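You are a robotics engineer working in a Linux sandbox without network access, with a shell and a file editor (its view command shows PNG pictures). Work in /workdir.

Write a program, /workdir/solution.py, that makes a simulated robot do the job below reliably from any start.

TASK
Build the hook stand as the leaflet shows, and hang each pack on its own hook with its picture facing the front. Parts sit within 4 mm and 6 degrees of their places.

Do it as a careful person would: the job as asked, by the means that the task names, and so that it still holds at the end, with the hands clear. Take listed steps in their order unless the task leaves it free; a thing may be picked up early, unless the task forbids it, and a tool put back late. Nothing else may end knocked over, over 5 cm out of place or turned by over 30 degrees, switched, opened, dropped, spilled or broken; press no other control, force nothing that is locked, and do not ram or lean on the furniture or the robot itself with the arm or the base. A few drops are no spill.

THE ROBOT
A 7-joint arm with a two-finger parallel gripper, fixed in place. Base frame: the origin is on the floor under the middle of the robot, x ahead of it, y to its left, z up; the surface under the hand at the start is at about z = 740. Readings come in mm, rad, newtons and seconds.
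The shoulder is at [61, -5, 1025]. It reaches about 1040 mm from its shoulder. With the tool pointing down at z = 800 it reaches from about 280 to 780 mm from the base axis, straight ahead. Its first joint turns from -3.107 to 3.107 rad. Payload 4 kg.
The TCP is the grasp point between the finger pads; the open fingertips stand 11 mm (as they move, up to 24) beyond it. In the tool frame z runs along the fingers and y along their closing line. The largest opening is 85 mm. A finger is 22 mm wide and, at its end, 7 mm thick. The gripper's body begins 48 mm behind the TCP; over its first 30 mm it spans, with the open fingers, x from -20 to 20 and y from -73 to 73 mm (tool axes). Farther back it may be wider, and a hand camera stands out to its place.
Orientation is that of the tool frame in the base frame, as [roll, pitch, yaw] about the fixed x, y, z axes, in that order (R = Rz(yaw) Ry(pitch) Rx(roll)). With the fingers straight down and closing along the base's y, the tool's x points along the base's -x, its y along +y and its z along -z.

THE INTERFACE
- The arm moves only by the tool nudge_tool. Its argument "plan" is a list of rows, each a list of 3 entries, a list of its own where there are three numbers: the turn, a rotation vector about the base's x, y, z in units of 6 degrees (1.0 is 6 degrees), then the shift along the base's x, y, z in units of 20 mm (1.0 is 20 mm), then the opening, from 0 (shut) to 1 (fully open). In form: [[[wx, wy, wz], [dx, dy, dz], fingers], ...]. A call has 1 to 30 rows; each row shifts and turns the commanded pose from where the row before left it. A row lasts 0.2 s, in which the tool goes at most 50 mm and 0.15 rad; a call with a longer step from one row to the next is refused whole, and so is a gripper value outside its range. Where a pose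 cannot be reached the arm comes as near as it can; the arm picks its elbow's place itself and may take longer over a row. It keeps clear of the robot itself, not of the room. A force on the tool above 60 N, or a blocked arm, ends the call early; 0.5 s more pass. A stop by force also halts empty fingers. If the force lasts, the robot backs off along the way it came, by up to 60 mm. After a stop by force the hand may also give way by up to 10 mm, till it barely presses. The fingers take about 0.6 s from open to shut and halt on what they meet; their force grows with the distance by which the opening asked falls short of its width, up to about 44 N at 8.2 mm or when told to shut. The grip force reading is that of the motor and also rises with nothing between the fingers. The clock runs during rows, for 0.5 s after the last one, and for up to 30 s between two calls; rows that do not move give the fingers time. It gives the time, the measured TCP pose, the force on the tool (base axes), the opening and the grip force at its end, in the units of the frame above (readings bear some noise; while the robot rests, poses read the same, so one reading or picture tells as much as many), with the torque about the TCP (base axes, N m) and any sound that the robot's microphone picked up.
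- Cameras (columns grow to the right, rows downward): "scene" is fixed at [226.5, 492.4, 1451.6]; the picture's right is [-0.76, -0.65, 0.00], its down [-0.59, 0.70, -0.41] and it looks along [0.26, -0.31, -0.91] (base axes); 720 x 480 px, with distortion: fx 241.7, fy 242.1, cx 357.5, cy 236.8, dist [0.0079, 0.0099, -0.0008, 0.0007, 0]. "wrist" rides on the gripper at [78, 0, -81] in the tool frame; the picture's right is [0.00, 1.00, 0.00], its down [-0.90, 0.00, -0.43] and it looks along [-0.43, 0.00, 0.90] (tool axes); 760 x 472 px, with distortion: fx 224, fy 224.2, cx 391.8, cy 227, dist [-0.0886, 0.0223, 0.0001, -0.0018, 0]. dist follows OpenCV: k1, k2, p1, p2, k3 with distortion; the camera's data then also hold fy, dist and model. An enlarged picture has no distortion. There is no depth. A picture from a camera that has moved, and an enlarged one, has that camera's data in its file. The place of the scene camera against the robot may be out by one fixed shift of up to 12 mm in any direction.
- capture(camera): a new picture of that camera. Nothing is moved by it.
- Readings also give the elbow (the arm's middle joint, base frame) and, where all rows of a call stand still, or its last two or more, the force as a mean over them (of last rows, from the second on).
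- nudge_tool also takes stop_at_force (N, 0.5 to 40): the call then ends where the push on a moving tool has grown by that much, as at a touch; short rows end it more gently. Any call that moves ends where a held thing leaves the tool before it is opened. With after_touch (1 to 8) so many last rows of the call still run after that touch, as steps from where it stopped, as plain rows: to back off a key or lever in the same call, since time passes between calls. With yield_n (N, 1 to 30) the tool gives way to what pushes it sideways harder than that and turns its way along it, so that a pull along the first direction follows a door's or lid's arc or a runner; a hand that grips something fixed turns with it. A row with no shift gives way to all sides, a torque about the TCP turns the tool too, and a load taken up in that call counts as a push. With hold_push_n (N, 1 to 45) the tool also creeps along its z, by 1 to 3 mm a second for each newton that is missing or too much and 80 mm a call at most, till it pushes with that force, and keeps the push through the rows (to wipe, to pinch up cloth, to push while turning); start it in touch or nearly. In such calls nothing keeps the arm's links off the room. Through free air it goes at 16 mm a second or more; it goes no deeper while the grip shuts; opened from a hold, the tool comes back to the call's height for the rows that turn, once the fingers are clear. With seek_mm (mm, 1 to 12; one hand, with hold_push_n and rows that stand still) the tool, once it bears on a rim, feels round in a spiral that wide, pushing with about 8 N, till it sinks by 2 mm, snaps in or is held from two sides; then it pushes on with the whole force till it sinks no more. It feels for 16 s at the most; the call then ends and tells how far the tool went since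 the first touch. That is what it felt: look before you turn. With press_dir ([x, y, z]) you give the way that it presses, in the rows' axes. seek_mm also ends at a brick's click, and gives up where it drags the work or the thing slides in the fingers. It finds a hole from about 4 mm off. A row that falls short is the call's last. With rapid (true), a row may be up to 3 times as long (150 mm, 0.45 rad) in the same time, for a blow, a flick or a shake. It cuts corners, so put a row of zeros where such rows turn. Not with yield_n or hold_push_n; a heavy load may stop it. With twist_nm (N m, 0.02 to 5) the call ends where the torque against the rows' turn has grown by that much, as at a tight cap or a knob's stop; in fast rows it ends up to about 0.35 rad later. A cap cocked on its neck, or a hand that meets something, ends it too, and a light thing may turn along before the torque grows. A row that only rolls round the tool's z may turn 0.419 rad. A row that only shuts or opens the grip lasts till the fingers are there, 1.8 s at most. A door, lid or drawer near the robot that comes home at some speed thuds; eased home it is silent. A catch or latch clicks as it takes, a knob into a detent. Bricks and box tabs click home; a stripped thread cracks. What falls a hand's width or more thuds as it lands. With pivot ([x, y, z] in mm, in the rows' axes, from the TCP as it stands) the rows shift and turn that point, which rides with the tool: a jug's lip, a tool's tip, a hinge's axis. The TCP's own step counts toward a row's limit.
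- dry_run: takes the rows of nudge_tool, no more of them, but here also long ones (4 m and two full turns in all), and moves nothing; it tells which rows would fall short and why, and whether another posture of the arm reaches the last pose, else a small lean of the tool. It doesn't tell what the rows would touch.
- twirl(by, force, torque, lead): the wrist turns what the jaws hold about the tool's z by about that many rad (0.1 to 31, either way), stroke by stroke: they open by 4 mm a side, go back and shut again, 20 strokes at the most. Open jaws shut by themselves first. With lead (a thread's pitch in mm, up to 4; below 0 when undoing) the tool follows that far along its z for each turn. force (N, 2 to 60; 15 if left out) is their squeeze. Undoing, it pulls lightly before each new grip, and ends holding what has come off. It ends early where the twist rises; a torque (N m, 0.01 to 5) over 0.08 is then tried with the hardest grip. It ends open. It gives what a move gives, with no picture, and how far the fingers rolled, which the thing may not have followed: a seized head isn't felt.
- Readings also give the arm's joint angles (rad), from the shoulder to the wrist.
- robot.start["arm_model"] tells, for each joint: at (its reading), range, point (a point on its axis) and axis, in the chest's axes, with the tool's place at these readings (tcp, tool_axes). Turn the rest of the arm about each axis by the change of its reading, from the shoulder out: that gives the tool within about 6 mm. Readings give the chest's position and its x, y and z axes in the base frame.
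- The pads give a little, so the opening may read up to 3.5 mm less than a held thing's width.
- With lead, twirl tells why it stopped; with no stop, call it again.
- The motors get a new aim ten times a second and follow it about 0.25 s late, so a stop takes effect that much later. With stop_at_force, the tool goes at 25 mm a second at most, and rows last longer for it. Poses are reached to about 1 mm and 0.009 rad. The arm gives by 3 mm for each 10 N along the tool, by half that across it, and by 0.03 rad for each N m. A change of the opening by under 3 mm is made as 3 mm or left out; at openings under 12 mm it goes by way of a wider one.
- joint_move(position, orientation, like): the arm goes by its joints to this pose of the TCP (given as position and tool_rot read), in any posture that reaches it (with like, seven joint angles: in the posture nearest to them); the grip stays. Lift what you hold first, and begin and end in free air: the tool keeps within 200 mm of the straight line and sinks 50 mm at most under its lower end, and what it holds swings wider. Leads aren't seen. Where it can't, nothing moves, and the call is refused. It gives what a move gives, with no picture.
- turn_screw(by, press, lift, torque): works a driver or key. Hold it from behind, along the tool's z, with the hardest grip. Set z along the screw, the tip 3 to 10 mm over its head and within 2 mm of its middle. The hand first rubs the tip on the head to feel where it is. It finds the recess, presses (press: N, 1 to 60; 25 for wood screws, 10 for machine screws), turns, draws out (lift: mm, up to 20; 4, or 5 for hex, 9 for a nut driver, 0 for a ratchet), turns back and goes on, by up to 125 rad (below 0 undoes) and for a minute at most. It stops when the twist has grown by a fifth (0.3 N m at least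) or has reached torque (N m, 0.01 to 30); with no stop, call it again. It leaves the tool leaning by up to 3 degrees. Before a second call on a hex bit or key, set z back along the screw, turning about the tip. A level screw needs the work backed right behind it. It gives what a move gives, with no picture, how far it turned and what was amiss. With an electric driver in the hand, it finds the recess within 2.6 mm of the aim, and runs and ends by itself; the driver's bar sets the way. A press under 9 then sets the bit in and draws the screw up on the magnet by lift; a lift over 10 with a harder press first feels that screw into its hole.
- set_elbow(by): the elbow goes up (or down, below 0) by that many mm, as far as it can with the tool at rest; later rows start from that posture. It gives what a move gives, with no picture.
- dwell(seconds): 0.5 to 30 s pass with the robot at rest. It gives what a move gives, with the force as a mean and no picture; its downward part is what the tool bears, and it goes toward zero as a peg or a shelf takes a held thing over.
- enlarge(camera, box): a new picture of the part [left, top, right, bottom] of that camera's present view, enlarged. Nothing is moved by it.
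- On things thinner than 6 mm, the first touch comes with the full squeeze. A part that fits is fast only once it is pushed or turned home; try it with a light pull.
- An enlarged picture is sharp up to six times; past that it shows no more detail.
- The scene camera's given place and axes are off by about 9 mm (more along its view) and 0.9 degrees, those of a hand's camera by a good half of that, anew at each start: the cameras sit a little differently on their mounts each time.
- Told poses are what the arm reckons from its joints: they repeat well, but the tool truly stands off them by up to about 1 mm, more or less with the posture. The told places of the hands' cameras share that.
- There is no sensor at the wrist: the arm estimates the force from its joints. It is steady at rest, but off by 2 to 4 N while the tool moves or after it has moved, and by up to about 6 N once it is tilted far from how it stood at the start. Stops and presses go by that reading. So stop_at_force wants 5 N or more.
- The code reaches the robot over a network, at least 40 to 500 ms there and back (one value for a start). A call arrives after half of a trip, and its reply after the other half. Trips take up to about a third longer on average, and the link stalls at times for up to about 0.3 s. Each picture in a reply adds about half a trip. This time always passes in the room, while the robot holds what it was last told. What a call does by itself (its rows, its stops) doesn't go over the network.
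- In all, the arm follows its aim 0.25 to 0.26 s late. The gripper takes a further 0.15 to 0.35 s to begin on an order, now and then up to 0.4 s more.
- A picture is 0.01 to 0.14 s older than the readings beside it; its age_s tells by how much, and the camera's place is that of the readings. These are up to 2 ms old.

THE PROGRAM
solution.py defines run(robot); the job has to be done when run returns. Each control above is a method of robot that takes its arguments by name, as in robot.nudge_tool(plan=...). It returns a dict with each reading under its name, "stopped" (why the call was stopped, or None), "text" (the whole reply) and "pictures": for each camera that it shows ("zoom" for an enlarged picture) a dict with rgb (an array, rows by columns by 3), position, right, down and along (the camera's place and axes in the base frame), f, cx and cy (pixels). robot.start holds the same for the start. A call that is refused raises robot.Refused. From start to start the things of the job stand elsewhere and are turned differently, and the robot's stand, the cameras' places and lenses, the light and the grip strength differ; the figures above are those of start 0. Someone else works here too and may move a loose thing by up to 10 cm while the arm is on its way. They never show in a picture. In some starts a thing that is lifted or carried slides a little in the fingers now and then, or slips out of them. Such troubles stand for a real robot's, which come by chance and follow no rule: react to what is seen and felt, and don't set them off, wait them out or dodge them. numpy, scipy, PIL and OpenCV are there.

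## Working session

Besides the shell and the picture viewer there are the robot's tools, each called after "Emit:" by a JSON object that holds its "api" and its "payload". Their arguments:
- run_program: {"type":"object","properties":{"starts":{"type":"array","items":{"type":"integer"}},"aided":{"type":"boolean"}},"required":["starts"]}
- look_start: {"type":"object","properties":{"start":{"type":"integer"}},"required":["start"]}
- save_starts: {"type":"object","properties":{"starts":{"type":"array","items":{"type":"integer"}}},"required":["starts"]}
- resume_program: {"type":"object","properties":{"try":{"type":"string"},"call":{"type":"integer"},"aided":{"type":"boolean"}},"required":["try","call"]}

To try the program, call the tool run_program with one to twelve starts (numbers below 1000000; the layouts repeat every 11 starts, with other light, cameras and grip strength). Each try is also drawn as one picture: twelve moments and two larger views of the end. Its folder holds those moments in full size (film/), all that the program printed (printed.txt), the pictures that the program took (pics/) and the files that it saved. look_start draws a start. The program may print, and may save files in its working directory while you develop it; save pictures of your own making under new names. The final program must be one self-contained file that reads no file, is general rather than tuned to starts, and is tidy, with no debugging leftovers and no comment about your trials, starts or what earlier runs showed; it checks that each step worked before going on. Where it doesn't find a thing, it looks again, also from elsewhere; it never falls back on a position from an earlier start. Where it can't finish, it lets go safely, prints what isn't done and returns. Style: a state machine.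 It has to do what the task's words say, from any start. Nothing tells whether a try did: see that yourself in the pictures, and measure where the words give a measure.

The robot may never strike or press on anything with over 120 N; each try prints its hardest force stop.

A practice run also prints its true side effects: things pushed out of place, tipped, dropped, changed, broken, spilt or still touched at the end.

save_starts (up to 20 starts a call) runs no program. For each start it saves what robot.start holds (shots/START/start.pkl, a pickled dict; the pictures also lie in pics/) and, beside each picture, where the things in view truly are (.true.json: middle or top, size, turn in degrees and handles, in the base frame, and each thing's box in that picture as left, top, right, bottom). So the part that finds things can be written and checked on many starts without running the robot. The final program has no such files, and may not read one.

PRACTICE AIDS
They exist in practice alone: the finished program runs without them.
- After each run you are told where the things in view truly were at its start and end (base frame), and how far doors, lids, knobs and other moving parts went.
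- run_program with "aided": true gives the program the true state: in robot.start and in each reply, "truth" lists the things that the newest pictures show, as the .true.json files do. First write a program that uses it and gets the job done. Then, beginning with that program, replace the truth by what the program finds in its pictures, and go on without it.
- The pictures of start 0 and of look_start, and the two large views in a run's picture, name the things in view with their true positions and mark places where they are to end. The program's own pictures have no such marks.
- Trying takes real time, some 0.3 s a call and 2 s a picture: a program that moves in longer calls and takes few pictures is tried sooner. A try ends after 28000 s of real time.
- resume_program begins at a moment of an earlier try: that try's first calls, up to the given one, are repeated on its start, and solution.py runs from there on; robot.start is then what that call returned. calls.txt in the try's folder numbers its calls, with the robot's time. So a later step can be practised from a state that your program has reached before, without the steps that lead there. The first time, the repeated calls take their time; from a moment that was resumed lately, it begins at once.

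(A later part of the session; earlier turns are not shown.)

```bash
cd /workdir && cat src/d_vision.py
```

```text
# ---------------------------------------------------------------------------- vision

# Hue (degrees), saturation and brightness (share of white) of each colour.
COLOURS = {
    "yellow": ((48, 75), (0.55, 1), (0.45, 9)),
    "red": ((-18, 10), (0.38, 1), (0.15, 9)),
    "blue": ((198, 238), (0.45, 1), (0.12, 9)),
    "green": ((100, 150), (0.45, 1), (0.12, 9)),
    "purple": ((248, 292), (0.35, 1), (0.12, 9)),
    "pine": ((31, 52), (0.15, 0.65), (0.62, 9)),
    "wood": ((12, 42), (0.18, 0.8), (0.2, 0.8)),
    "pale": ((-30, 330), (0, 0.17), (0.55, 9)),
    "steel": ((-30, 330), (0, 0.3), (0.2, 9)),
}
MAP_CELL = 3.0
HOUSING = 15.0  # within this distance of its lens, the hand hides nothing from its camera
CHANCE_RATING = 0.35  # what an outline in a wrong place can reach


def sample(image, pixels):
    """Values of the image at a two-dimensional array of pixel positions."""
    return cv2.remap(image, pixels.astype(np.float32), None, cv2.INTER_LINEAR,
                     borderMode=cv2.BORDER_REPLICATE)


def white_of(pictures):
    """The colour that white things have under this light."""
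    rgb = np.vstack([picture.rgb[::4, ::4].reshape(-1, 3) for picture in pictures])
    rgb = rgb[rgb.max(1) < 252]
    return np.median(rgb[rgb.min(1) >= np.percentile(rgb.min(1), 88)], axis=0)


class Picture:
    """An undistorted picture from the hand camera; `hand` lists what hides parts of it."""

    def __init__(self, shot, pose, hand):
        self.rgb, self.pose, self.hand = shot["rgb"], pose, hand
        self.focal, self.centre = shot["f"], np.array([shot["cx"], shot["cy"]])
        self.size = np.array(self.rgb.shape[1::-1])
        self._tones, self._masks = {}, {}

    @property
    def eye(self):
        return self.pose[:3, 3]

    def project(self, points):
        seen = carry(inverse(self.pose), points)
        return self.centre + self.focal * seen[..., :2] / np.maximum(seen[..., 2:], 1.0)

    def inside(self, pixels, margin=4):
        return ((pixels > margin) & (pixels < self.size - 1 - margin)).all(-1)

    def tone(self, blur):
        if blur not in self._tones:
            self._tones[blur] = cv2.GaussianBlur(np.sqrt(self.rgb + np.float32(4)), (0, 0), blur)
        return self._tones[blur]

    def mask(self, colour, white):
        if colour not in self._masks:
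            self._masks[colour] = self._classify(colour, white)
        return self._masks[colour]

    def _classify(self, colour, white):
        balanced = (self.tone(1) ** 2 - 4) / np.float32(white)
        hsv = cv2.cvtColor(np.maximum(balanced, 0), cv2.COLOR_RGB2HSV)
        hsv[..., 0] = (hsv[..., 0] + 30) % 360 - 30
        low, high = np.transpose(COLOURS["wood"])
        bench = hsv[((hsv >= low) & (hsv <= high)).all(2)]
        low, high = np.transpose(COLOURS[colour])
        if colour == "pine" and len(bench):  # yellower and lighter than the bench
            low[[0, 2]] = np.median(bench[:, 0]) + 3.5, np.median(bench[:, 2]) * 1.08
        return ((hsv >= low) & (hsv <= high)).all(2).astype(np.float32)

    def unhidden(self, points, bodies):
        """Indices of the points that are in the picture with nothing in front."""
        index = np.flatnonzero(self.inside(self.project(points)))
        for body in [*bodies, *self.hand]:
            index = index[~body.blocks(self.eye, points[index], HOUSING * (body in self.hand))]
        return index


class Camera:
    """Takes enlarged pictures with the hand camera; `place` is its pose in the tool frame."""

    def __init__(self, robot, arm):
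        self.robot, self.arm = robot, arm
        shot = robot.start["pictures"]["wrist"]
        told = shift(*shot["position"])
        axes = np.transpose([shot["right"], shot["down"], shot["along"]])
        told[:3, :3] = Rotation.from_matrix(axes).as_matrix()
        self.place = inverse(arm.pose) @ told
        self.lens = np.array([[shot["f"], 0, shot["cx"]], [0, shot["fy"], shot["cy"]], [0, 0, 1]])
        self.distortion = np.array(shot["dist"], float)
        self.size = np.array(shot["rgb"].shape[1::-1])

    def _enlarge(self, seen, margin):
        """The enlarged shot round these points of the camera's frame."""
        seen = np.column_stack([seen[:, :2], np.maximum(seen[:, 2], 20)])
        pixels = cv2.projectPoints(seen, np.zeros(3), np.zeros(3), self.lens, self.distortion)[0]
        pixels = np.clip(pixels[:, 0], 0, self.size)
        size = np.clip(np.ptp(pixels, axis=0) + 2 * margin, self.size / 6, self.size)
        corner = np.clip((pixels.min(0) + pixels.max(0) - size) / 2, 0, self.size - size)
        reply = self.robot.enlarge(camera="wrist", box=[int(v) for v in (*corner, *corner + size)])
        return reply["pictures"]["zoom"]

    def close_up(self, points, margin=14):
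        shot = self._enlarge(carry(inverse(self.arm.pose @ self.place), points), margin)
        return Picture(shot, self.arm.pose @ self.place, [self.arm.hand])

    def wide(self):
        """A picture of the whole field that the fingers leave free."""
        return self.close_up(carry(self.arm.pose @ self.place, grid([0], [-105, 9], [100])), 0)

    def fingers(self):
        """A picture of the open fingers, posed in the tool frame."""
        return Picture(self._enlarge(carry(inverse(self.place), PADS.corners), 24), self.place, [])


class Outline:
    """The edges of a body that a picture should show."""

    on_wire = False
    vagueness = 0.15  # how far, in mm, such a line may be seen from where it is
    least_blur = 0.0

    def __init__(self, picture, body, others, limit=400):
        shape = body.shape
        chosen = shape.on_wire == self.on_wire
        points = carry(body.pose, shape.points[chosen])
        index = picture.unhidden(points, [body, *others])
        stride = max(1, math.ceil(len(index) / limit))
        index = index[::stride]
        tangents = shape.tangents[chosen][index] @ body.pose[:3, :3].T
        self.picture, self.points = picture, points[index]
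        self.pixels = picture.project(self.points)
        ahead = picture.project(self.points + 0.1 * tangents) - self.pixels
        self.along = unit(ahead)
        self.normals = self.along @ [[0, 1], [-1, 0]]
        self.grain = carry(inverse(picture.pose), self.points)[:, 2] / picture.focal
        # Each sample counts by its length on view.  A line against the background counts
        # more than one between two faces, and a printed one counts most.
        sight = unit(self.points - picture.eye)
        backed = np.all([body.blocks(picture.eye, self.points + 60 * sight
                                     + side * unit(np.cross(tangents, sight)))
                         for side in (-0.8, 0.8)], axis=0)
        length = np.linalg.norm(ahead, axis=1) * 10 * self.grain * shape.spacing * stride
        self.weights = length * np.select([shape.printed[chosen][index], backed], [2.5, 0.35], 1)

    def _blur(self, millimetres):
        pixels = max(millimetres, self.least_blur) / np.median(self.grain)
        return 2 ** int(np.clip(np.log2(pixels), 0, 3))

    def _contrast(self, look, pixels, way, apart):
        return np.linalg.norm(look(pixels + apart * way) - look(pixels - apart * way), axis=2)

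    def support(self, motions, tolerance):
        """For each motion of the body, the length of outline that then lies on edges."""
        blur = self._blur(tolerance * 0.7)
        look = functools.partial(sample, self.picture.tone(blur))
        moved = self.points @ motions[:, :3, :3].transpose(0, 2, 1) + motions[:, None, :3, 3]
        pixels = self.picture.project(moved)
        across, along = (self._contrast(look, pixels, way, 1.3 * blur)
                         for way in (self.normals, self.along))
        contrast = np.maximum(across - along, 0)
        return (contrast / (contrast + 1.2) * self.picture.inside(pixels)) @ self.weights

    def offsets(self, reach):
        """How far (mm) the likeliest edge lies from each sample, and how clear it is."""
        def look(pixels):
            return sum(sample(tone, pixels + k * self.along) for k in (-3, -1, 1, 3)) / 4

        blur = self._blur(reach / 3)
        tone = self.picture.tone(blur)
        limit = max(2.5 * blur, reach / np.median(self.grain))
        steps = span(limit + 0.5 * blur, blur / 2)
        line = self.pixels + steps[:, None, None] * self.normals
        slope = self._contrast(look, line, self.normals, blur).T
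        before, here, after, steps = slope[:, :-2], slope[:, 1:-1], slope[:, 2:], steps[1:-1]
        merit = ((here > before) & (here >= after)) * np.minimum(here, 1.5)
        merit = merit * np.exp(-1.5 * (steps / limit) ** 2)
        best = np.arange(len(merit)), merit.argmax(1)
        bend = np.minimum(before[best] - 2 * here[best] + after[best], -1e-6)
        offset = steps[best[1]] + np.clip(0.25 * (before[best] - after[best]) / bend, -1, 1) * blur
        return offset * self.grain, np.clip((here[best] - 0.15) / 0.5, 0, 1) * (merit[best] > 0)

    def slopes(self, frame):
        """How the samples move across their edges with a twist of this frame."""
        camera = self.picture.pose
        skew = -((self.pixels - self.picture.centre) * self.normals).sum(1) / self.picture.focal
        push = np.column_stack([self.normals, skew]) @ camera[:3, :3].T @ frame[:3, :3]
        return np.hstack([push, np.cross(carry(inverse(frame), self.points), push)])


class WireOutline(Outline):
    """The wires of a body; they show as streaks that differ from what lies on either side."""

    on_wire = True
    vagueness = 0.35
    least_blur = 1.0

    def _contrast(self, look, pixels, way, apart):
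        middle, aside = look(pixels), way * np.maximum(3 / self.grain, 2 * apart)[:, None]
        return np.minimum(*(np.linalg.norm(look(pixels + side * aside) - middle, axis=2)
                            for side in (-1, 1)))


def outlines(body, pictures, others, limit=400):
    sorts = (Outline, WireOutline) if body.shape.on_wire.any() else (Outline,)
    found = [sort(picture, body, others, limit) for picture in pictures for sort in sorts]
    return [outline for outline in found if len(outline.points) >= 6]


def agreement(body, pictures, others):
    """The share of the body's outline that lies on edges, and the length on view.

    Lines across count as much as lines along, so a long thing cannot slide unnoticed.
    """
    rated = total = 0.0
    for picture in pictures:
        eased = Body(body.shape, body.pose)
        if len(pictures) > 1:  # far-apart views disagree by a millimetre or two
            refine(eased, shift(*body.middle), np.array([2, 2, 2, 0, 0, 0.01]), [picture],
                   others, (3, 2))
        found, sought = np.eye(2), 2 * np.eye(2)
        for outline in outlines(eased, [picture], others, 800):
            offset, clarity = outline.offsets(4 * outline.vagueness + 2 * np.median(outline.grain))
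            scatter = np.hypot(max(2 * outline.vagueness, body.shape.radius / 240),
                               0.9 * outline.grain)
            hit = clarity * np.exp(-0.5 * (offset / scatter) ** 2)
            found = found + (outline.normals.T * outline.weights * hit) @ outline.normals
            sought = sought + (outline.normals.T * outline.weights) @ outline.normals
        length = np.trace(sought) - 4
        rated += length * math.sqrt(np.linalg.det(found) / np.linalg.det(sought))
        total += length
    return rated / max(total, 1.0), total


def refine(body, frame, freedom, pictures, others, reaches):
    """Draws the body onto the edges by twists of `frame` about as large as `freedom`."""
    prior, total = 1 / (freedom + 1e-6) ** 2, np.zeros(6)
    for reach in reaches:
        rows = [np.zeros((0, 9))]
        for outline in outlines(body, pictures, others):
            offset, clarity = outline.offsets(reach)
            noise = np.hypot(outline.vagueness, 0.5 * outline.grain)
            rows.append(np.column_stack([
                outline.slopes(frame), offset, np.maximum(reach / 3, 2 * noise),
                clarity * outline.weights / (20 * noise ** 2)]))
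        rows = np.vstack(rows)
        slopes, (offset, scale, trust), step = rows[:, :6], rows[:, 6:].T, np.zeros(6)
        for softness in (3, 2, 1.5, 1, 1, 1):
            weight = trust / (1 + ((offset - slopes @ step) / (softness * scale)) ** 2) ** 2
            step = np.linalg.solve((slopes.T * weight) @ slopes + np.diag(prior),
                                   (slopes.T * weight) @ offset - prior * total)
        total += step
        body.pose = frame @ twist(step) @ inverse(frame) @ body.pose


def distinct(twists, support, count, apart):
    """The best supported twists that are no near neighbours of better ones."""
    twists, chosen = twists[np.argsort(-support)], []
    while len(twists) and len(chosen) < count:
        chosen.append(twists[0])
        twists = twists[(np.abs(twists - twists[0]) > apart).any(1)]
    return np.array(chosen)


def locate(body, frame, freedom, pictures, others, rivals=1):
    """Searches round the body's pose for its outline.  Returns the body as found, rated.

    `freedom` gives the shifts (mm) along and the turns (degrees) about the axes of `frame`.
    The search runs from coarse to fine; `rivals` guesses are followed to the end.
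    """
    def motions(twists):
        moves = np.tile(np.eye(4), (len(twists), 1, 1))
        moves[:, :3, :3] = Rotation.from_rotvec(twists[:, 3:]).as_matrix()
        moves[:, :3, 3] = twists[:, :3]
        return frame @ moves @ inverse(frame)

    freedom = np.array([*freedom[:3], *np.radians(freedom[3:])])
    lever = np.linalg.norm(carry(body.pose, body.shape.points) - frame[:3, 3], axis=1).max()
    scales = np.array([1, 1, 1, *[1.5 / lever] * 3])
    step = 0.8
    while np.prod([len(span(f, step * s)) for f, s in zip(freedom, scales)]) > 2500:
        step *= 1.15
    twists = grid(*[span(f, step * s) for f, s in zip(freedom, scales)])
    views = outlines(body, pictures, others, 160)
    while True:
        moves = motions(twists)
        support = sum((view.support(moves, step) for view in views), np.zeros(len(twists)))
        support *= 1 - 0.03 * ((twists / (freedom + 1e-6)) ** 2).sum(1)
        if step <= 1.2:
            break
        step /= 2
        nearby = grid(*[[-step * s, 0, step * s] if f > step * s else [0]
                        for f, s in zip(freedom, scales)])
        best = distinct(twists, support, max(4, 2500 // len(nearby)), 2.5 * step * scales)
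        twists = np.unique((best[:, None] + nearby).reshape(-1, 6).round(6), axis=0)
    guesses = [Body(body.shape, move @ body.pose)
               for move in motions(distinct(twists, support, rivals, 2 * scales))]
    for guess in guesses:
        refine(guess, frame, freedom, pictures, others, (1.5, 1.0, 0.7, 0.5))
        guess.rating, guess.on_view = agreement(guess, pictures, others)
        guess.merit = (guess.rating - CHANCE_RATING) * math.sqrt(guess.on_view)
    return max(guesses, key=lambda guess: guess.merit)


def uncovered(picture, bodies):
    """A mask of the pixels that lie off these bodies."""
    mask = np.ones(picture.rgb.shape[:2], np.float32)
    for body in bodies:
        for box in body.shape.boxes:
            corners = np.int32(picture.project(carry(body.pose, grid(*box))))
            cv2.fillConvexPoly(mask, cv2.convexHull(corners), 0)
        for pixel in np.int32(picture.project(carry(body.pose, body.shape.points))).tolist():
            cv2.circle(mask, pixel, 4, 0, -1)
    return mask


class TopView:
    """A map of the bench, made by laying the pictures onto level planes."""

    def __init__(self, pictures, white):
        self.pictures, self.white = pictures, white
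        eyes = np.array([picture.eye[:2] for picture in pictures])
        self.origin = eyes.min(0) - 400
        xs, ys = (np.arange(a, b, MAP_CELL) for a, b in zip(self.origin, eyes.max(0) + 400))
        self.cells = np.dstack(np.meshgrid(xs, ys))

    def level(self, z):
        return np.dstack([self.cells, np.full(self.cells.shape[:2], z)])

    def share(self, colour, z, known=()):
        """For each cell at this height, the share of its views with the colour or a known body."""
        hits = views = 0.0
        for picture in self.pictures:
            pixels = picture.project(self.level(z))
            seen = picture.inside(pixels, 0)
            mask = np.maximum(picture.mask(colour, self.white), 1 - uncovered(picture, known))
            hits, views = hits + seen * sample(mask, pixels), views + seen
        return np.float32(hits / np.maximum(views, 1))

    def look_up(self, layer, points):
        return sample(layer, (points[None, :, :2] - self.origin) / MAP_CELL)[0]

    def patches(self, colour, z, length, width, count):
        """Poses of the best matches for a level rectangle of this colour."""
        share = self.share(colour, z)
        offsets = span(math.hypot(length, width) / 2 + 18, MAP_CELL)
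        x, y = np.meshgrid(offsets, offsets)
        angles = np.arange(0, 180, min(15, 600 / length))
        matches = []
        for angle in np.radians(angles):
            beyond = np.maximum(np.abs(x * np.cos(angle) + y * np.sin(angle)) - length / 2,
                                np.abs(y * np.cos(angle) - x * np.sin(angle)) - width / 2)
            core, rim = beyond <= 0, (beyond > 3) & (beyond < 15)
            matches.append(cv2.filter2D(share, -1, np.float32(core / core.sum() - rim / rim.sum())))
        best, turned = np.max(matches, 0), np.argmax(matches, 0)
        poses = []
        while len(poses) < count and best.max() > 0.12:
            cell = np.unravel_index(best.argmax(), best.shape)
            poses.append(shift(*self.cells[cell], z) @ turn(Z_AXIS, angles[turned[cell]]))
            best[np.linalg.norm(self.cells - self.cells[cell], axis=2) < 0.6 * length] = 0
        return poses
```

```bash
cd /workdir && cat src/b_shapes.py; cat dev/lib.py; cat /tmp/spots_old.txt | cut -c1-120
```

```text
# ---------------------------------------------------------------------------- shapes

def box_distance(points, boxes):
    """Distance from each point to the nearest box; below zero inside a box."""
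    (low, high), points = boxes.T[..., None].copy(), points.T[:, None].copy()
    beyond = np.maximum(low - points, points - high)
    outside = np.sqrt((np.maximum(beyond, 0) ** 2).sum(0))
    return (outside + np.minimum(beyond.max(0), 0)).min(0)


def ring(x0, x1, y0, y1, z):
    return [(x0, y0, z), (x1, y0, z), (x1, y1, z), (x0, y1, z), (x0, y0, z)]


def both_sides(boxes, axis):
    """The boxes and their mirror images across this axis."""
    boxes = np.array(boxes, float).reshape(-1, 3, 2)
    mirrored = boxes.copy()
    mirrored[:, axis] = -boxes[:, axis, ::-1]
    return np.vstack([boxes, mirrored]).reshape(-1, 6).tolist()


class Shape:
    """Boxes (x0, x1, y0, y1, z0, z1) and lines that are sampled along their length.

    A line is an edge, a round wire or the border of something printed.
    """

    EDGE, WIRE, PRINT = range(3)

    def __init__(self, boxes, lines=(), wires=(), prints=(), creases=True, spacing=2.0):
        self.boxes = np.array(boxes, float).reshape(-1, 3, 2)
        self.spacing = spacing
        rows = [self._creases()] if creases else []
        for paths, sort in ((lines, self.EDGE), (wires, self.WIRE), (prints, self.PRINT)):
            rows += [self._samples(a, b, sort) for path in paths for a, b in zip(path, path[1:])]
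        rows = np.vstack(rows)
        self.points, self.tangents = rows[:, :3], rows[:, 3:6]
        self.on_wire, self.printed = rows[:, 6] == self.WIRE, rows[:, 6] == self.PRINT
        self.corners = grid(*zip(self.points.min(0), self.points.max(0)))
        self.middle = self.corners.mean(0)
        self.radius = np.linalg.norm(self.corners[0] - self.middle)
        self.core = np.average(self.boxes.mean(2), 0, np.ptp(self.boxes, axis=2).prod(1))

    def _samples(self, a, b, sort=EDGE):
        a, b = np.array(a, float), np.array(b, float)
        count = max(1, round(np.linalg.norm(b - a) / self.spacing))
        points = a + np.outer((np.arange(count) + 0.5) / count, b - a)
        return np.hstack([points, np.tile([*unit(b - a), sort], (count, 1))])

    def _creases(self):
        """Samples of those box edges that are edges of the whole solid."""
        rows = []
        for box in self.boxes:
            for a, b in itertools.combinations(grid(*box), 2):
                if np.count_nonzero(a - b) == 1:
                    samples = self._samples(a, b)
                    quarters = grid(*[[0] if along else [-0.1, 0.1] for along in a - b])
                    filled = sum(box_distance(samples[:, :3] + quarter, self.boxes) < 0
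                                 for quarter in quarters)
                    rows.append(samples[filled % 2 == 1])
        return np.vstack(rows)


class Body:
    """A shape at a pose."""

    def __init__(self, shape, pose):
        self.shape, self.pose = shape, pose

    @property
    def middle(self):
        return carry(self.pose, self.shape.middle)

    @property
    def corners(self):
        return carry(self.pose, self.shape.corners)

    @property
    def lowest(self):
        return (self.shape.points @ self.pose[2, :3]).min() + self.pose[2, 3]

    @property
    def highest(self):
        return (self.shape.points @ self.pose[2, :3]).max() + self.pose[2, 3]

    def distance_to(self, other):
        """How far the corners are, at most, from those of a body of the same shape."""
        return np.linalg.norm(self.corners - other.corners, axis=1).max()

    def blocks(self, eye, points, beyond=0.0):
        """Which of the points this body hides with what lies `beyond` this far from the eye."""
        back = inverse(self.pose)
        near = beyond / np.linalg.norm(points - eye, axis=1)
        eye = carry(back, eye)
        slope = 1 / (carry(back, points) - eye + 1e-9).T[:, None].copy()
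        low, high = (self.shape.boxes + [0.2, -0.2] - eye[:, None]).T[..., None].copy() * slope
        enter, leave = np.minimum(low, high).max(0), np.maximum(low, high).min(0)
        return ((near < enter) & (enter < leave) & (enter < 1)).any(0)

    def clearance(self, other, enough=30.0):
        """The gap to another body, told up to `enough`."""
        least = enough
        if math.dist(self.middle, other.middle) > self.shape.radius + other.shape.radius + least:
            return least
        for a, b in ((self, other), (other, self)):
            relative = inverse(b.pose) @ a.pose
            corners, boxes = carry(relative, a.shape.corners), b.shape.boxes
            boxes = boxes[((boxes[..., 0] < corners.max(0) + abs(least))
                           & (boxes[..., 1] > corners.min(0) - abs(least))).all(1)]
            if not len(boxes):
                continue
            bounds = np.dstack([boxes[..., 0].min(0), boxes[..., 1].max(0)])
            points = carry(relative, a.shape.points)
            points = points[box_distance(points, bounds) < least]
            if len(points):
                least = min(least, box_distance(points, boxes).min())
        return least


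def fingertip(opening):
    """How far the fingertips stand beyond the TCP."""
    return math.sqrt(57.5 ** 2 - (opening / 2 - 5.5) ** 2) - 33


@functools.lru_cache(maxsize=None)
def hand_shape(opening):
    half, tip = opening / 2, fingertip(opening)
    finger = [(-11, 11, half, half + 7.5, tip - 37.5, tip),
              (-9, 9, half + 7, half + 13, tip - 38, tip - 17),
              (-13.5, 13.5, half + 2, half + 19, tip - 46, tip - 36),
              (-13.5, 13.5, half + 19, half + 25, tip - 46, tip - 41),
              (-13.5, 13.5, half + 2, half + 31, tip - 57, tip - 45.5)]
    for share in np.linspace(0, 1, 5):
        y, z = 13.2 + share * (half - 5.5), -77.5 + share * (tip + 33)
        finger.append((-19.5, 19.5, y - 5.5, y + 5.5, z - 6, z + 6))
        y, z = 62 + share * (half - 37), -87 + share * (tip + 34)
        finger.append((-13.5, 13.5, y - 7, y + 7, z - 8, z + 6))
    body = [(-37.5, 37.5, -37.5, 37.5, -150, -63), (-47, 47, -47, 47, -350, -150),
            (-62, -37, -18, 18, -135, -95), (40, 85, -46, 46, -175, -140),
            (37, 68, -13, 13, -125, -95), (68, 101, -13, 13, -110, -75)]
    return Shape(both_sides(finger, 1) + body, spacing=5.0)


def hand_at(tool, opening):
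    return Body(hand_shape(round(opening)), tool)


def pads_shape():
    """The lines of the open finger pads that the hand camera sees against any background."""
    half, tip, lines = FULL_OPENING / 2 + 0.1, fingertip(FULL_OPENING + 0.2), []
    near, base = tip - 5, tip - 37.35
    for side in (-1, 1):
        face, rubber, back = side * half, side * (half + 1.6), side * (half + 6.65)
        lines += [[(10.9, back, near), (10.9, back, base), (10.9, rubber, base),
                   (10.9, rubber, near)], [(-7, face, tip), (7, face, tip)],
                  [(-10.9, face, near), (-10.9, face, base), (-10.9, rubber, base)]]
    return Shape(both_sides([(-10.9, 10.9, half, half + 6.65, base, tip)], 1), lines=lines,
                 creases=False, spacing=1.0)


def post_shape():
    levels = [ring(-r, r, -r, r, z) for r, z in ((5, -75), (7.5, -71), (7.5, 71), (5, 75))]
    return Shape([(-7.5, 7.5, -7.5, 7.5, -71, 71), (-5, 5, -5, 5, -75, 75)],
                 lines=levels + list(zip(*levels))[:4], creases=False)


def bar_shape():
    """A web with slanted teeth between the notches, and a cap at each end."""
    teeth = [(14, 21), (15.8, 25.2), (56.2, 25.2), (58, 21),
             (86, 21), (87.8, 25.2), (101.2, 25.2), (103, 21)]
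    teeth = [(-x, z) for x, z in teeth[::-1]] + teeth
    lines = [[(x, -4, z), (x, 4, z)] for x, z in teeth]
    for side in (-1, 1):
        cap = [ring(side * 103.1, side * 127, -11.9, 11.9, z) for z in (0, 25)]
        lines += [[(x, side * 4, z) for x, z in teeth], [(-103, side * 4, 1), (103, side * 4, 1)],
                  *cap, *list(zip(*cap))[:4]]
    return Shape([(-103, 103, -4, 4, 1, 21)] + both_sides(
        [(103.1, 127, -11.9, 11.9, 0, 25), (15.8, 56.2, -4, 4, 21, 25.2),
         (87.8, 101.2, -4, 4, 21, 25.2)], 0), lines=lines, creases=False)


def leaflet_shape():
    """A leaning sheet whose lower edge lies along x, with steps of boxes under it."""
    steps = [(-210, 210, 0.53 * z + 1, 193, z - 12, z) for z in range(12, 265, 12)]
    sheet = [(-210, 0, 0), (210, 0, 0), (210, 140, 264), (-210, 140, 264), (-210, 0, 0)]
    return Shape(steps, lines=[sheet], creases=False, spacing=5.0)


# The front of every part faces its own -y.
FOOT = Shape([(-130, 130, -55, 55, 0, 10)] + both_sides(
    [(103, 127, 23, 27, 10, 42), (103, 127, 43, 47, 10, 42),
     (103, 107, 27, 43, 10, 42), (123, 127, 27, 43, 10, 42)], 0),
    prints=[ring(-100.8, 100.8, -50.5, -21.8, 10.2)])
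PADS = pads_shape()
POST = post_shape()
BAR = bar_shape()
HOOK = Shape([(-13, 13, -6.8, 6.8, -3, 0), (-13, 13, -6.8, -4.4, -32.2, -3),
              (-13, 13, 4.4, 6.8, -23, -3)],
             wires=[[(-8, -7, -26), (-8, -60, -26), (-8, -65, -23.1), (-6.5, -67.5, -22.5),
                     (6.5, -67.5, -22.5), (8, -65, -23.1), (8, -60, -26), (8, -7, -26)]])
PACK = Shape([(-22.8, 22.8, -10.9, 10.9, 0, 74.6), (-23, 23, -0.9, 0.9, 74.6, 83.8),
              (-23, 23, -0.9, 0.9, 94, 104)] + both_sides([(14, 23, -0.9, 0.9, 83.8, 94)], 0))
BLOCK = Shape([(-132.5, 132.5, -32.5, 32.5, 0, 8.5), (-132.5, -41.5, -32.5, 32.5, 8.5, 31),
               (-37, 127, 13.5, 21.5, 8.5, 45)])
LEAFLET = leaflet_shape()
import pickle,sys,time,glob
_src=''.join(open(f).read() for f in sorted(glob.glob('/workdir/src/*.py')))
exec(compile(_src,'all','exec'))
np.set_printoptions(precision=2,suppress=True,linewidth=180)
def tpose(t,off=(0,0,0)):
    return shift(t['centre'][0],t['centre'][1],t['foot_top_z'][0])@turn(Z_AXIS,t['yaw'])@shift(*off)
def yaw_of(p): return math.degrees(math.atan2(p[1,0],p[0,0]))
def overlay(pic,bodies,others=()):
    im=pic.rgb[:,:,::-1].copy()
    for b in bodies:
        for u in [u for o in outlines(b,[pic],[x for x in list(bodies)+list(others) if x is not b],4000) for u in o.pixels]: cv2.circle(im,(int(round(u[0]*8)),int(round(u[1]*8))),6,(255,255,0),-1,8,3)
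    return im
def sheet(ims,cols,sc,out='a'):
    ims=[cv2.resize(i,(int(760*sc),int(473*sc)),interpolation=cv2.INTER_AREA) for i in ims]
    while len(ims)%cols: ims.append(ims[0]*0)
    cv2.imwrite(f'/workdir/v/{out}.jpg',np.vstack([np.hstack(ims[i:i+cols]) for i in range(0,len(ims),cols)]),[1,92])

def load_m(run,n):
    d=pickle.load(open(f'/workdir/runs/{run}/m{n:03d}.pkl','rb'))
    pic=Picture.__new__(Picture); pic.rgb=cv2.imread(f'/workdir/runs/{run}/p{d["pic"]:03d}.jpg')[:,:,::-1].copy()
    pic.pose=d['pose']; pic.focal=d['focal']; pic.centre=d['centre']; pic.size=np.array(pic.rgb.shape[1::-1]); pic._tones={}; pic._masks={}
    pic.hand=[hand_at(d['tool'],min(85,d['width']))]
    d['body']=Body(globals()[d['shape']],d['guess']); d['oth']=[Body(globals()[n],p) for n,p in d['others']]; d['picture']=pic
    return d
def remeasure(run,ns,show=True,cols=3,sc=0.62):
    ims=[]
    for n in ns:
        d=load_m(run,n); t0=time.time(); f=locate(d['body'],d['frame'],d['freedom'],[d['picture']],d['oth']); e=inverse(d['guess'])@f.pose
        print(n,d['name'],f'old {d["rating"]:.2f} new {f.rating:.2f} v{f.on_view:.0f}',e[:3,3].round(1),np.degrees(rotation_between(np.eye(4),e)).round(1),f.middle.round(1),f'{time.time()-t0:.2f}s')
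        ims.append(overlay(d['picture'],[f],d['oth']))
    if show: sheet(ims,cols,sc)
def unpack(d,mount=np.eye(4)):
    p=Picture.__new__(Picture); p.rgb=cv2.imdecode(d['rgb'],1); p.pose=d['pose']@mount; p.focal=d['focal']; p.centre=d['centre']; p.size=np.array(p.rgb.shape[1::-1]); p._tones={}; p._masks={}
    p.hand=[hand_at(d['tool'],min(85,d['width']))]; return p
import json
def _told(j):
    T=shift(*j['position']); T[:3,:3]=Rotation.from_matrix(np.transpose([j['right'],j['down'],j['along']])).as_matrix(); return T
def _zooms(run): return sorted(glob.glob(f'/workdir/runs/{run}/pics/*_zoom.json'))
def _file(run,call):
    calls=[int(l.split()[0]) for l in open(f'/workdir/runs/{run}/calls.txt') if 'enlarge' in l]; return _zooms(run)[calls.index(call)]
def mount_of(run):
    f=sorted(glob.glob(f'/workdir/runs/{run}/survey*.pkl'),key=lambda s:int(s.split('survey')[-1][:-4]))[0]; n=int(f.split('survey')[-1][:-4])
    p=pickle.load(open(f,'rb'))['pics'][-1]; j=json.load(open(_file(run,n))); assert abs(j['f']-p['focal'])<0.1
    return inverse(_told(j))@p['pose'], inverse(p['tool'])@p['pose']
def load_pic(run,n,width=85):
    m,place=mount_of(run); f=_file(run,n); j=json.load(open(f))
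    j['rgb']=cv2.imread(f[:-4]+'png')[:,:,::-1].copy(); pose=_told(j)@m
    return Picture(j,pose,[hand_at(pose@inverse(place),width)])
def load_survey(run,n):
    D=pickle.load(open(f'/workdir/runs/{run}/survey{n}.pkl','rb')); B=Bench(); names={t.name:t for t in B.things}
    for name,pose,holder,slot in D['bodies']:
        t=names[name]; t.pose=pose; t.holder=names.get(holder); t.slot=slot; t.home=t.holder is B.foot
    B.leaflets=[Body(LEAFLET,p) for p in D['leaflets']]; B.white=D['white']; B.view=TopView([unpack(p) for p in D['pics']],D['white']); B.truth=D['truth']
    return B
021_start10 32 post 1 [330. 591. 747.] rank 0 of 8 d 4 dz 1
021_start10 292 blue pack [466. 354. 761.] rank 0 of 4 d 20 dz 14
021_start8 162 purple pack [102. 686. 792.] rank 0 of 1 d 4 dz 8
021_start9 104 post 2 [479. 531. 815.] rank 0 of 8 d 1 dz -15
021_start9 134 post 2 [416. 650. 747.] rank 0 of 8 d 18 dz 1
022_start9 102 crossbar [318. 499. 761.] rank 0 of 4 d 29 dz 14
024_start34 96 crossbar [367. 513. 755.] rank 0 of 5 d 3 dz -7
024_start34 268 purple pack [172. 577. 792.] rank 0 of 1 d 1 dz 8
024_start37 175 purple pack [111. 717. 792.] rank 0 of 3 d 6 dz 8
024_start39 27 post 1 [592. 302. 823.] rank 0 of 2 d 3 dz -23
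030_start39 29 post 1 [606. 213. 764.] rank 0 of 3 d 19 dz 11
030_start39 95 crossbar [243. 468. 752.] rank 0 of 2 d 31 dz 8
030_start39 139 hook 3 [585. 359. 778.] rank 0 of 8 d 1 dz -30
030_start39 163 hook 3 [584. 361. 778.] rank 1 of 8 d 3 dz -30
030_start39 196 hook 3 [549. 346. 778.] rank 0 of 8 d 1 dz -30
030_start39 453 hook 3 [546. 344. 778.] rank 0 of 8 d 2 dz -30
030_start41 48 post 2 [436. 537. 815.] rank 0 of 3 d 1 dz -40
030_start41 94 crossbar [142. 538. 752.] rank 0 of 4 d 20 dz 8
030_start41 180 hook 1 [300. 426. 752.] rank 0 of 8 d 14 dz 8
030_start41 277 blue pack [ 92. 753. 763.] rank 0 of 3 d 14 dz -15
032_start53 81 post 2 [534. 469. 845.] rank 0 of 4 d 4 dz -5
032_start53 128 crossbar [348. 556. 763.] rank 0 of 2 d 42 dz -3
032_start53 214 hook 1 [607. 585. 752.] rank 0 of 8 d 15 dz 8
032_start53 238 hook 1 [643. 451. 752.] rank 0 of 8 d 15 dz 8
032_start53 298 hook 1 [259. 355. 752.] rank 0 of 8 d 16 dz 8
032_start53 327 hook 1 [313. 418. 771.] rank 0 of 8 d 10 dz -23
032_start54 110 post 1 [273. 547. 758.] rank 0 of 8 d 4 dz 2
032_start54 177 crossbar [206. 389. 752.] rank 0 of 3 d 23 dz 8
032_start54 199 crossbar [186. 355. 752.] rank 0 of 5 d 27 dz -4
032_start54 254 green pack [150. 497. 751.] rank None of 0 
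032_start54 323 hook 3 [539. 354. 752.] rank 0 of 8 d 14 dz 8
032_start54 428 hook 3 [419. 413. 761.] rank 0 of 8 d 7 dz -1
032_start54 488 hook 3 [482. 368. 752.] rank 0 of 8 d 15 dz 8
032_start54 577 green pack [270. 409. 792.] rank 0 of 3 d 1 dz 8
032_start55 34 post 1 [344. 512. 747.] rank 0 of 8 d 7 dz 1
032_start55 123 hook 3 [368. 398. 789.] rank 0 of 8 d 1 dz -29
032_start55 348 purple pack [162. 464. 756.] rank 0 of 1 d 40 dz 4
032_start56 120 hook 3 [458. 357. 754.] rank 0 of 8 d 9 dz 21
032_start56 145 hook 3 [417. 226. 748.] rank 0 of 8 d 17 dz 12
033_start57 62 post 2 [520. 437. 827.] rank 0 of 3 d 0 dz 13
033_start57 98 crossbar [434. 513. 894.] rank 0 of 2 d 15 dz -4
033_start58 77 post 2 [338. 537. 827.] rank 0 of 5 d 2 dz -27
033_start58 114 crossbar [432. 471. 894.] rank 0 of 5 d 12 dz -4
033_start59 77 crossbar [400. 500. 894.] rank 0 of 3 d 22 dz -4
033_start60 38 post 1 [428. 476. 827.] rank 0 of 4 d 1 dz 13
033_start60 93 crossbar [367. 573. 894.] rank 0 of 2 d 20 dz -4
```

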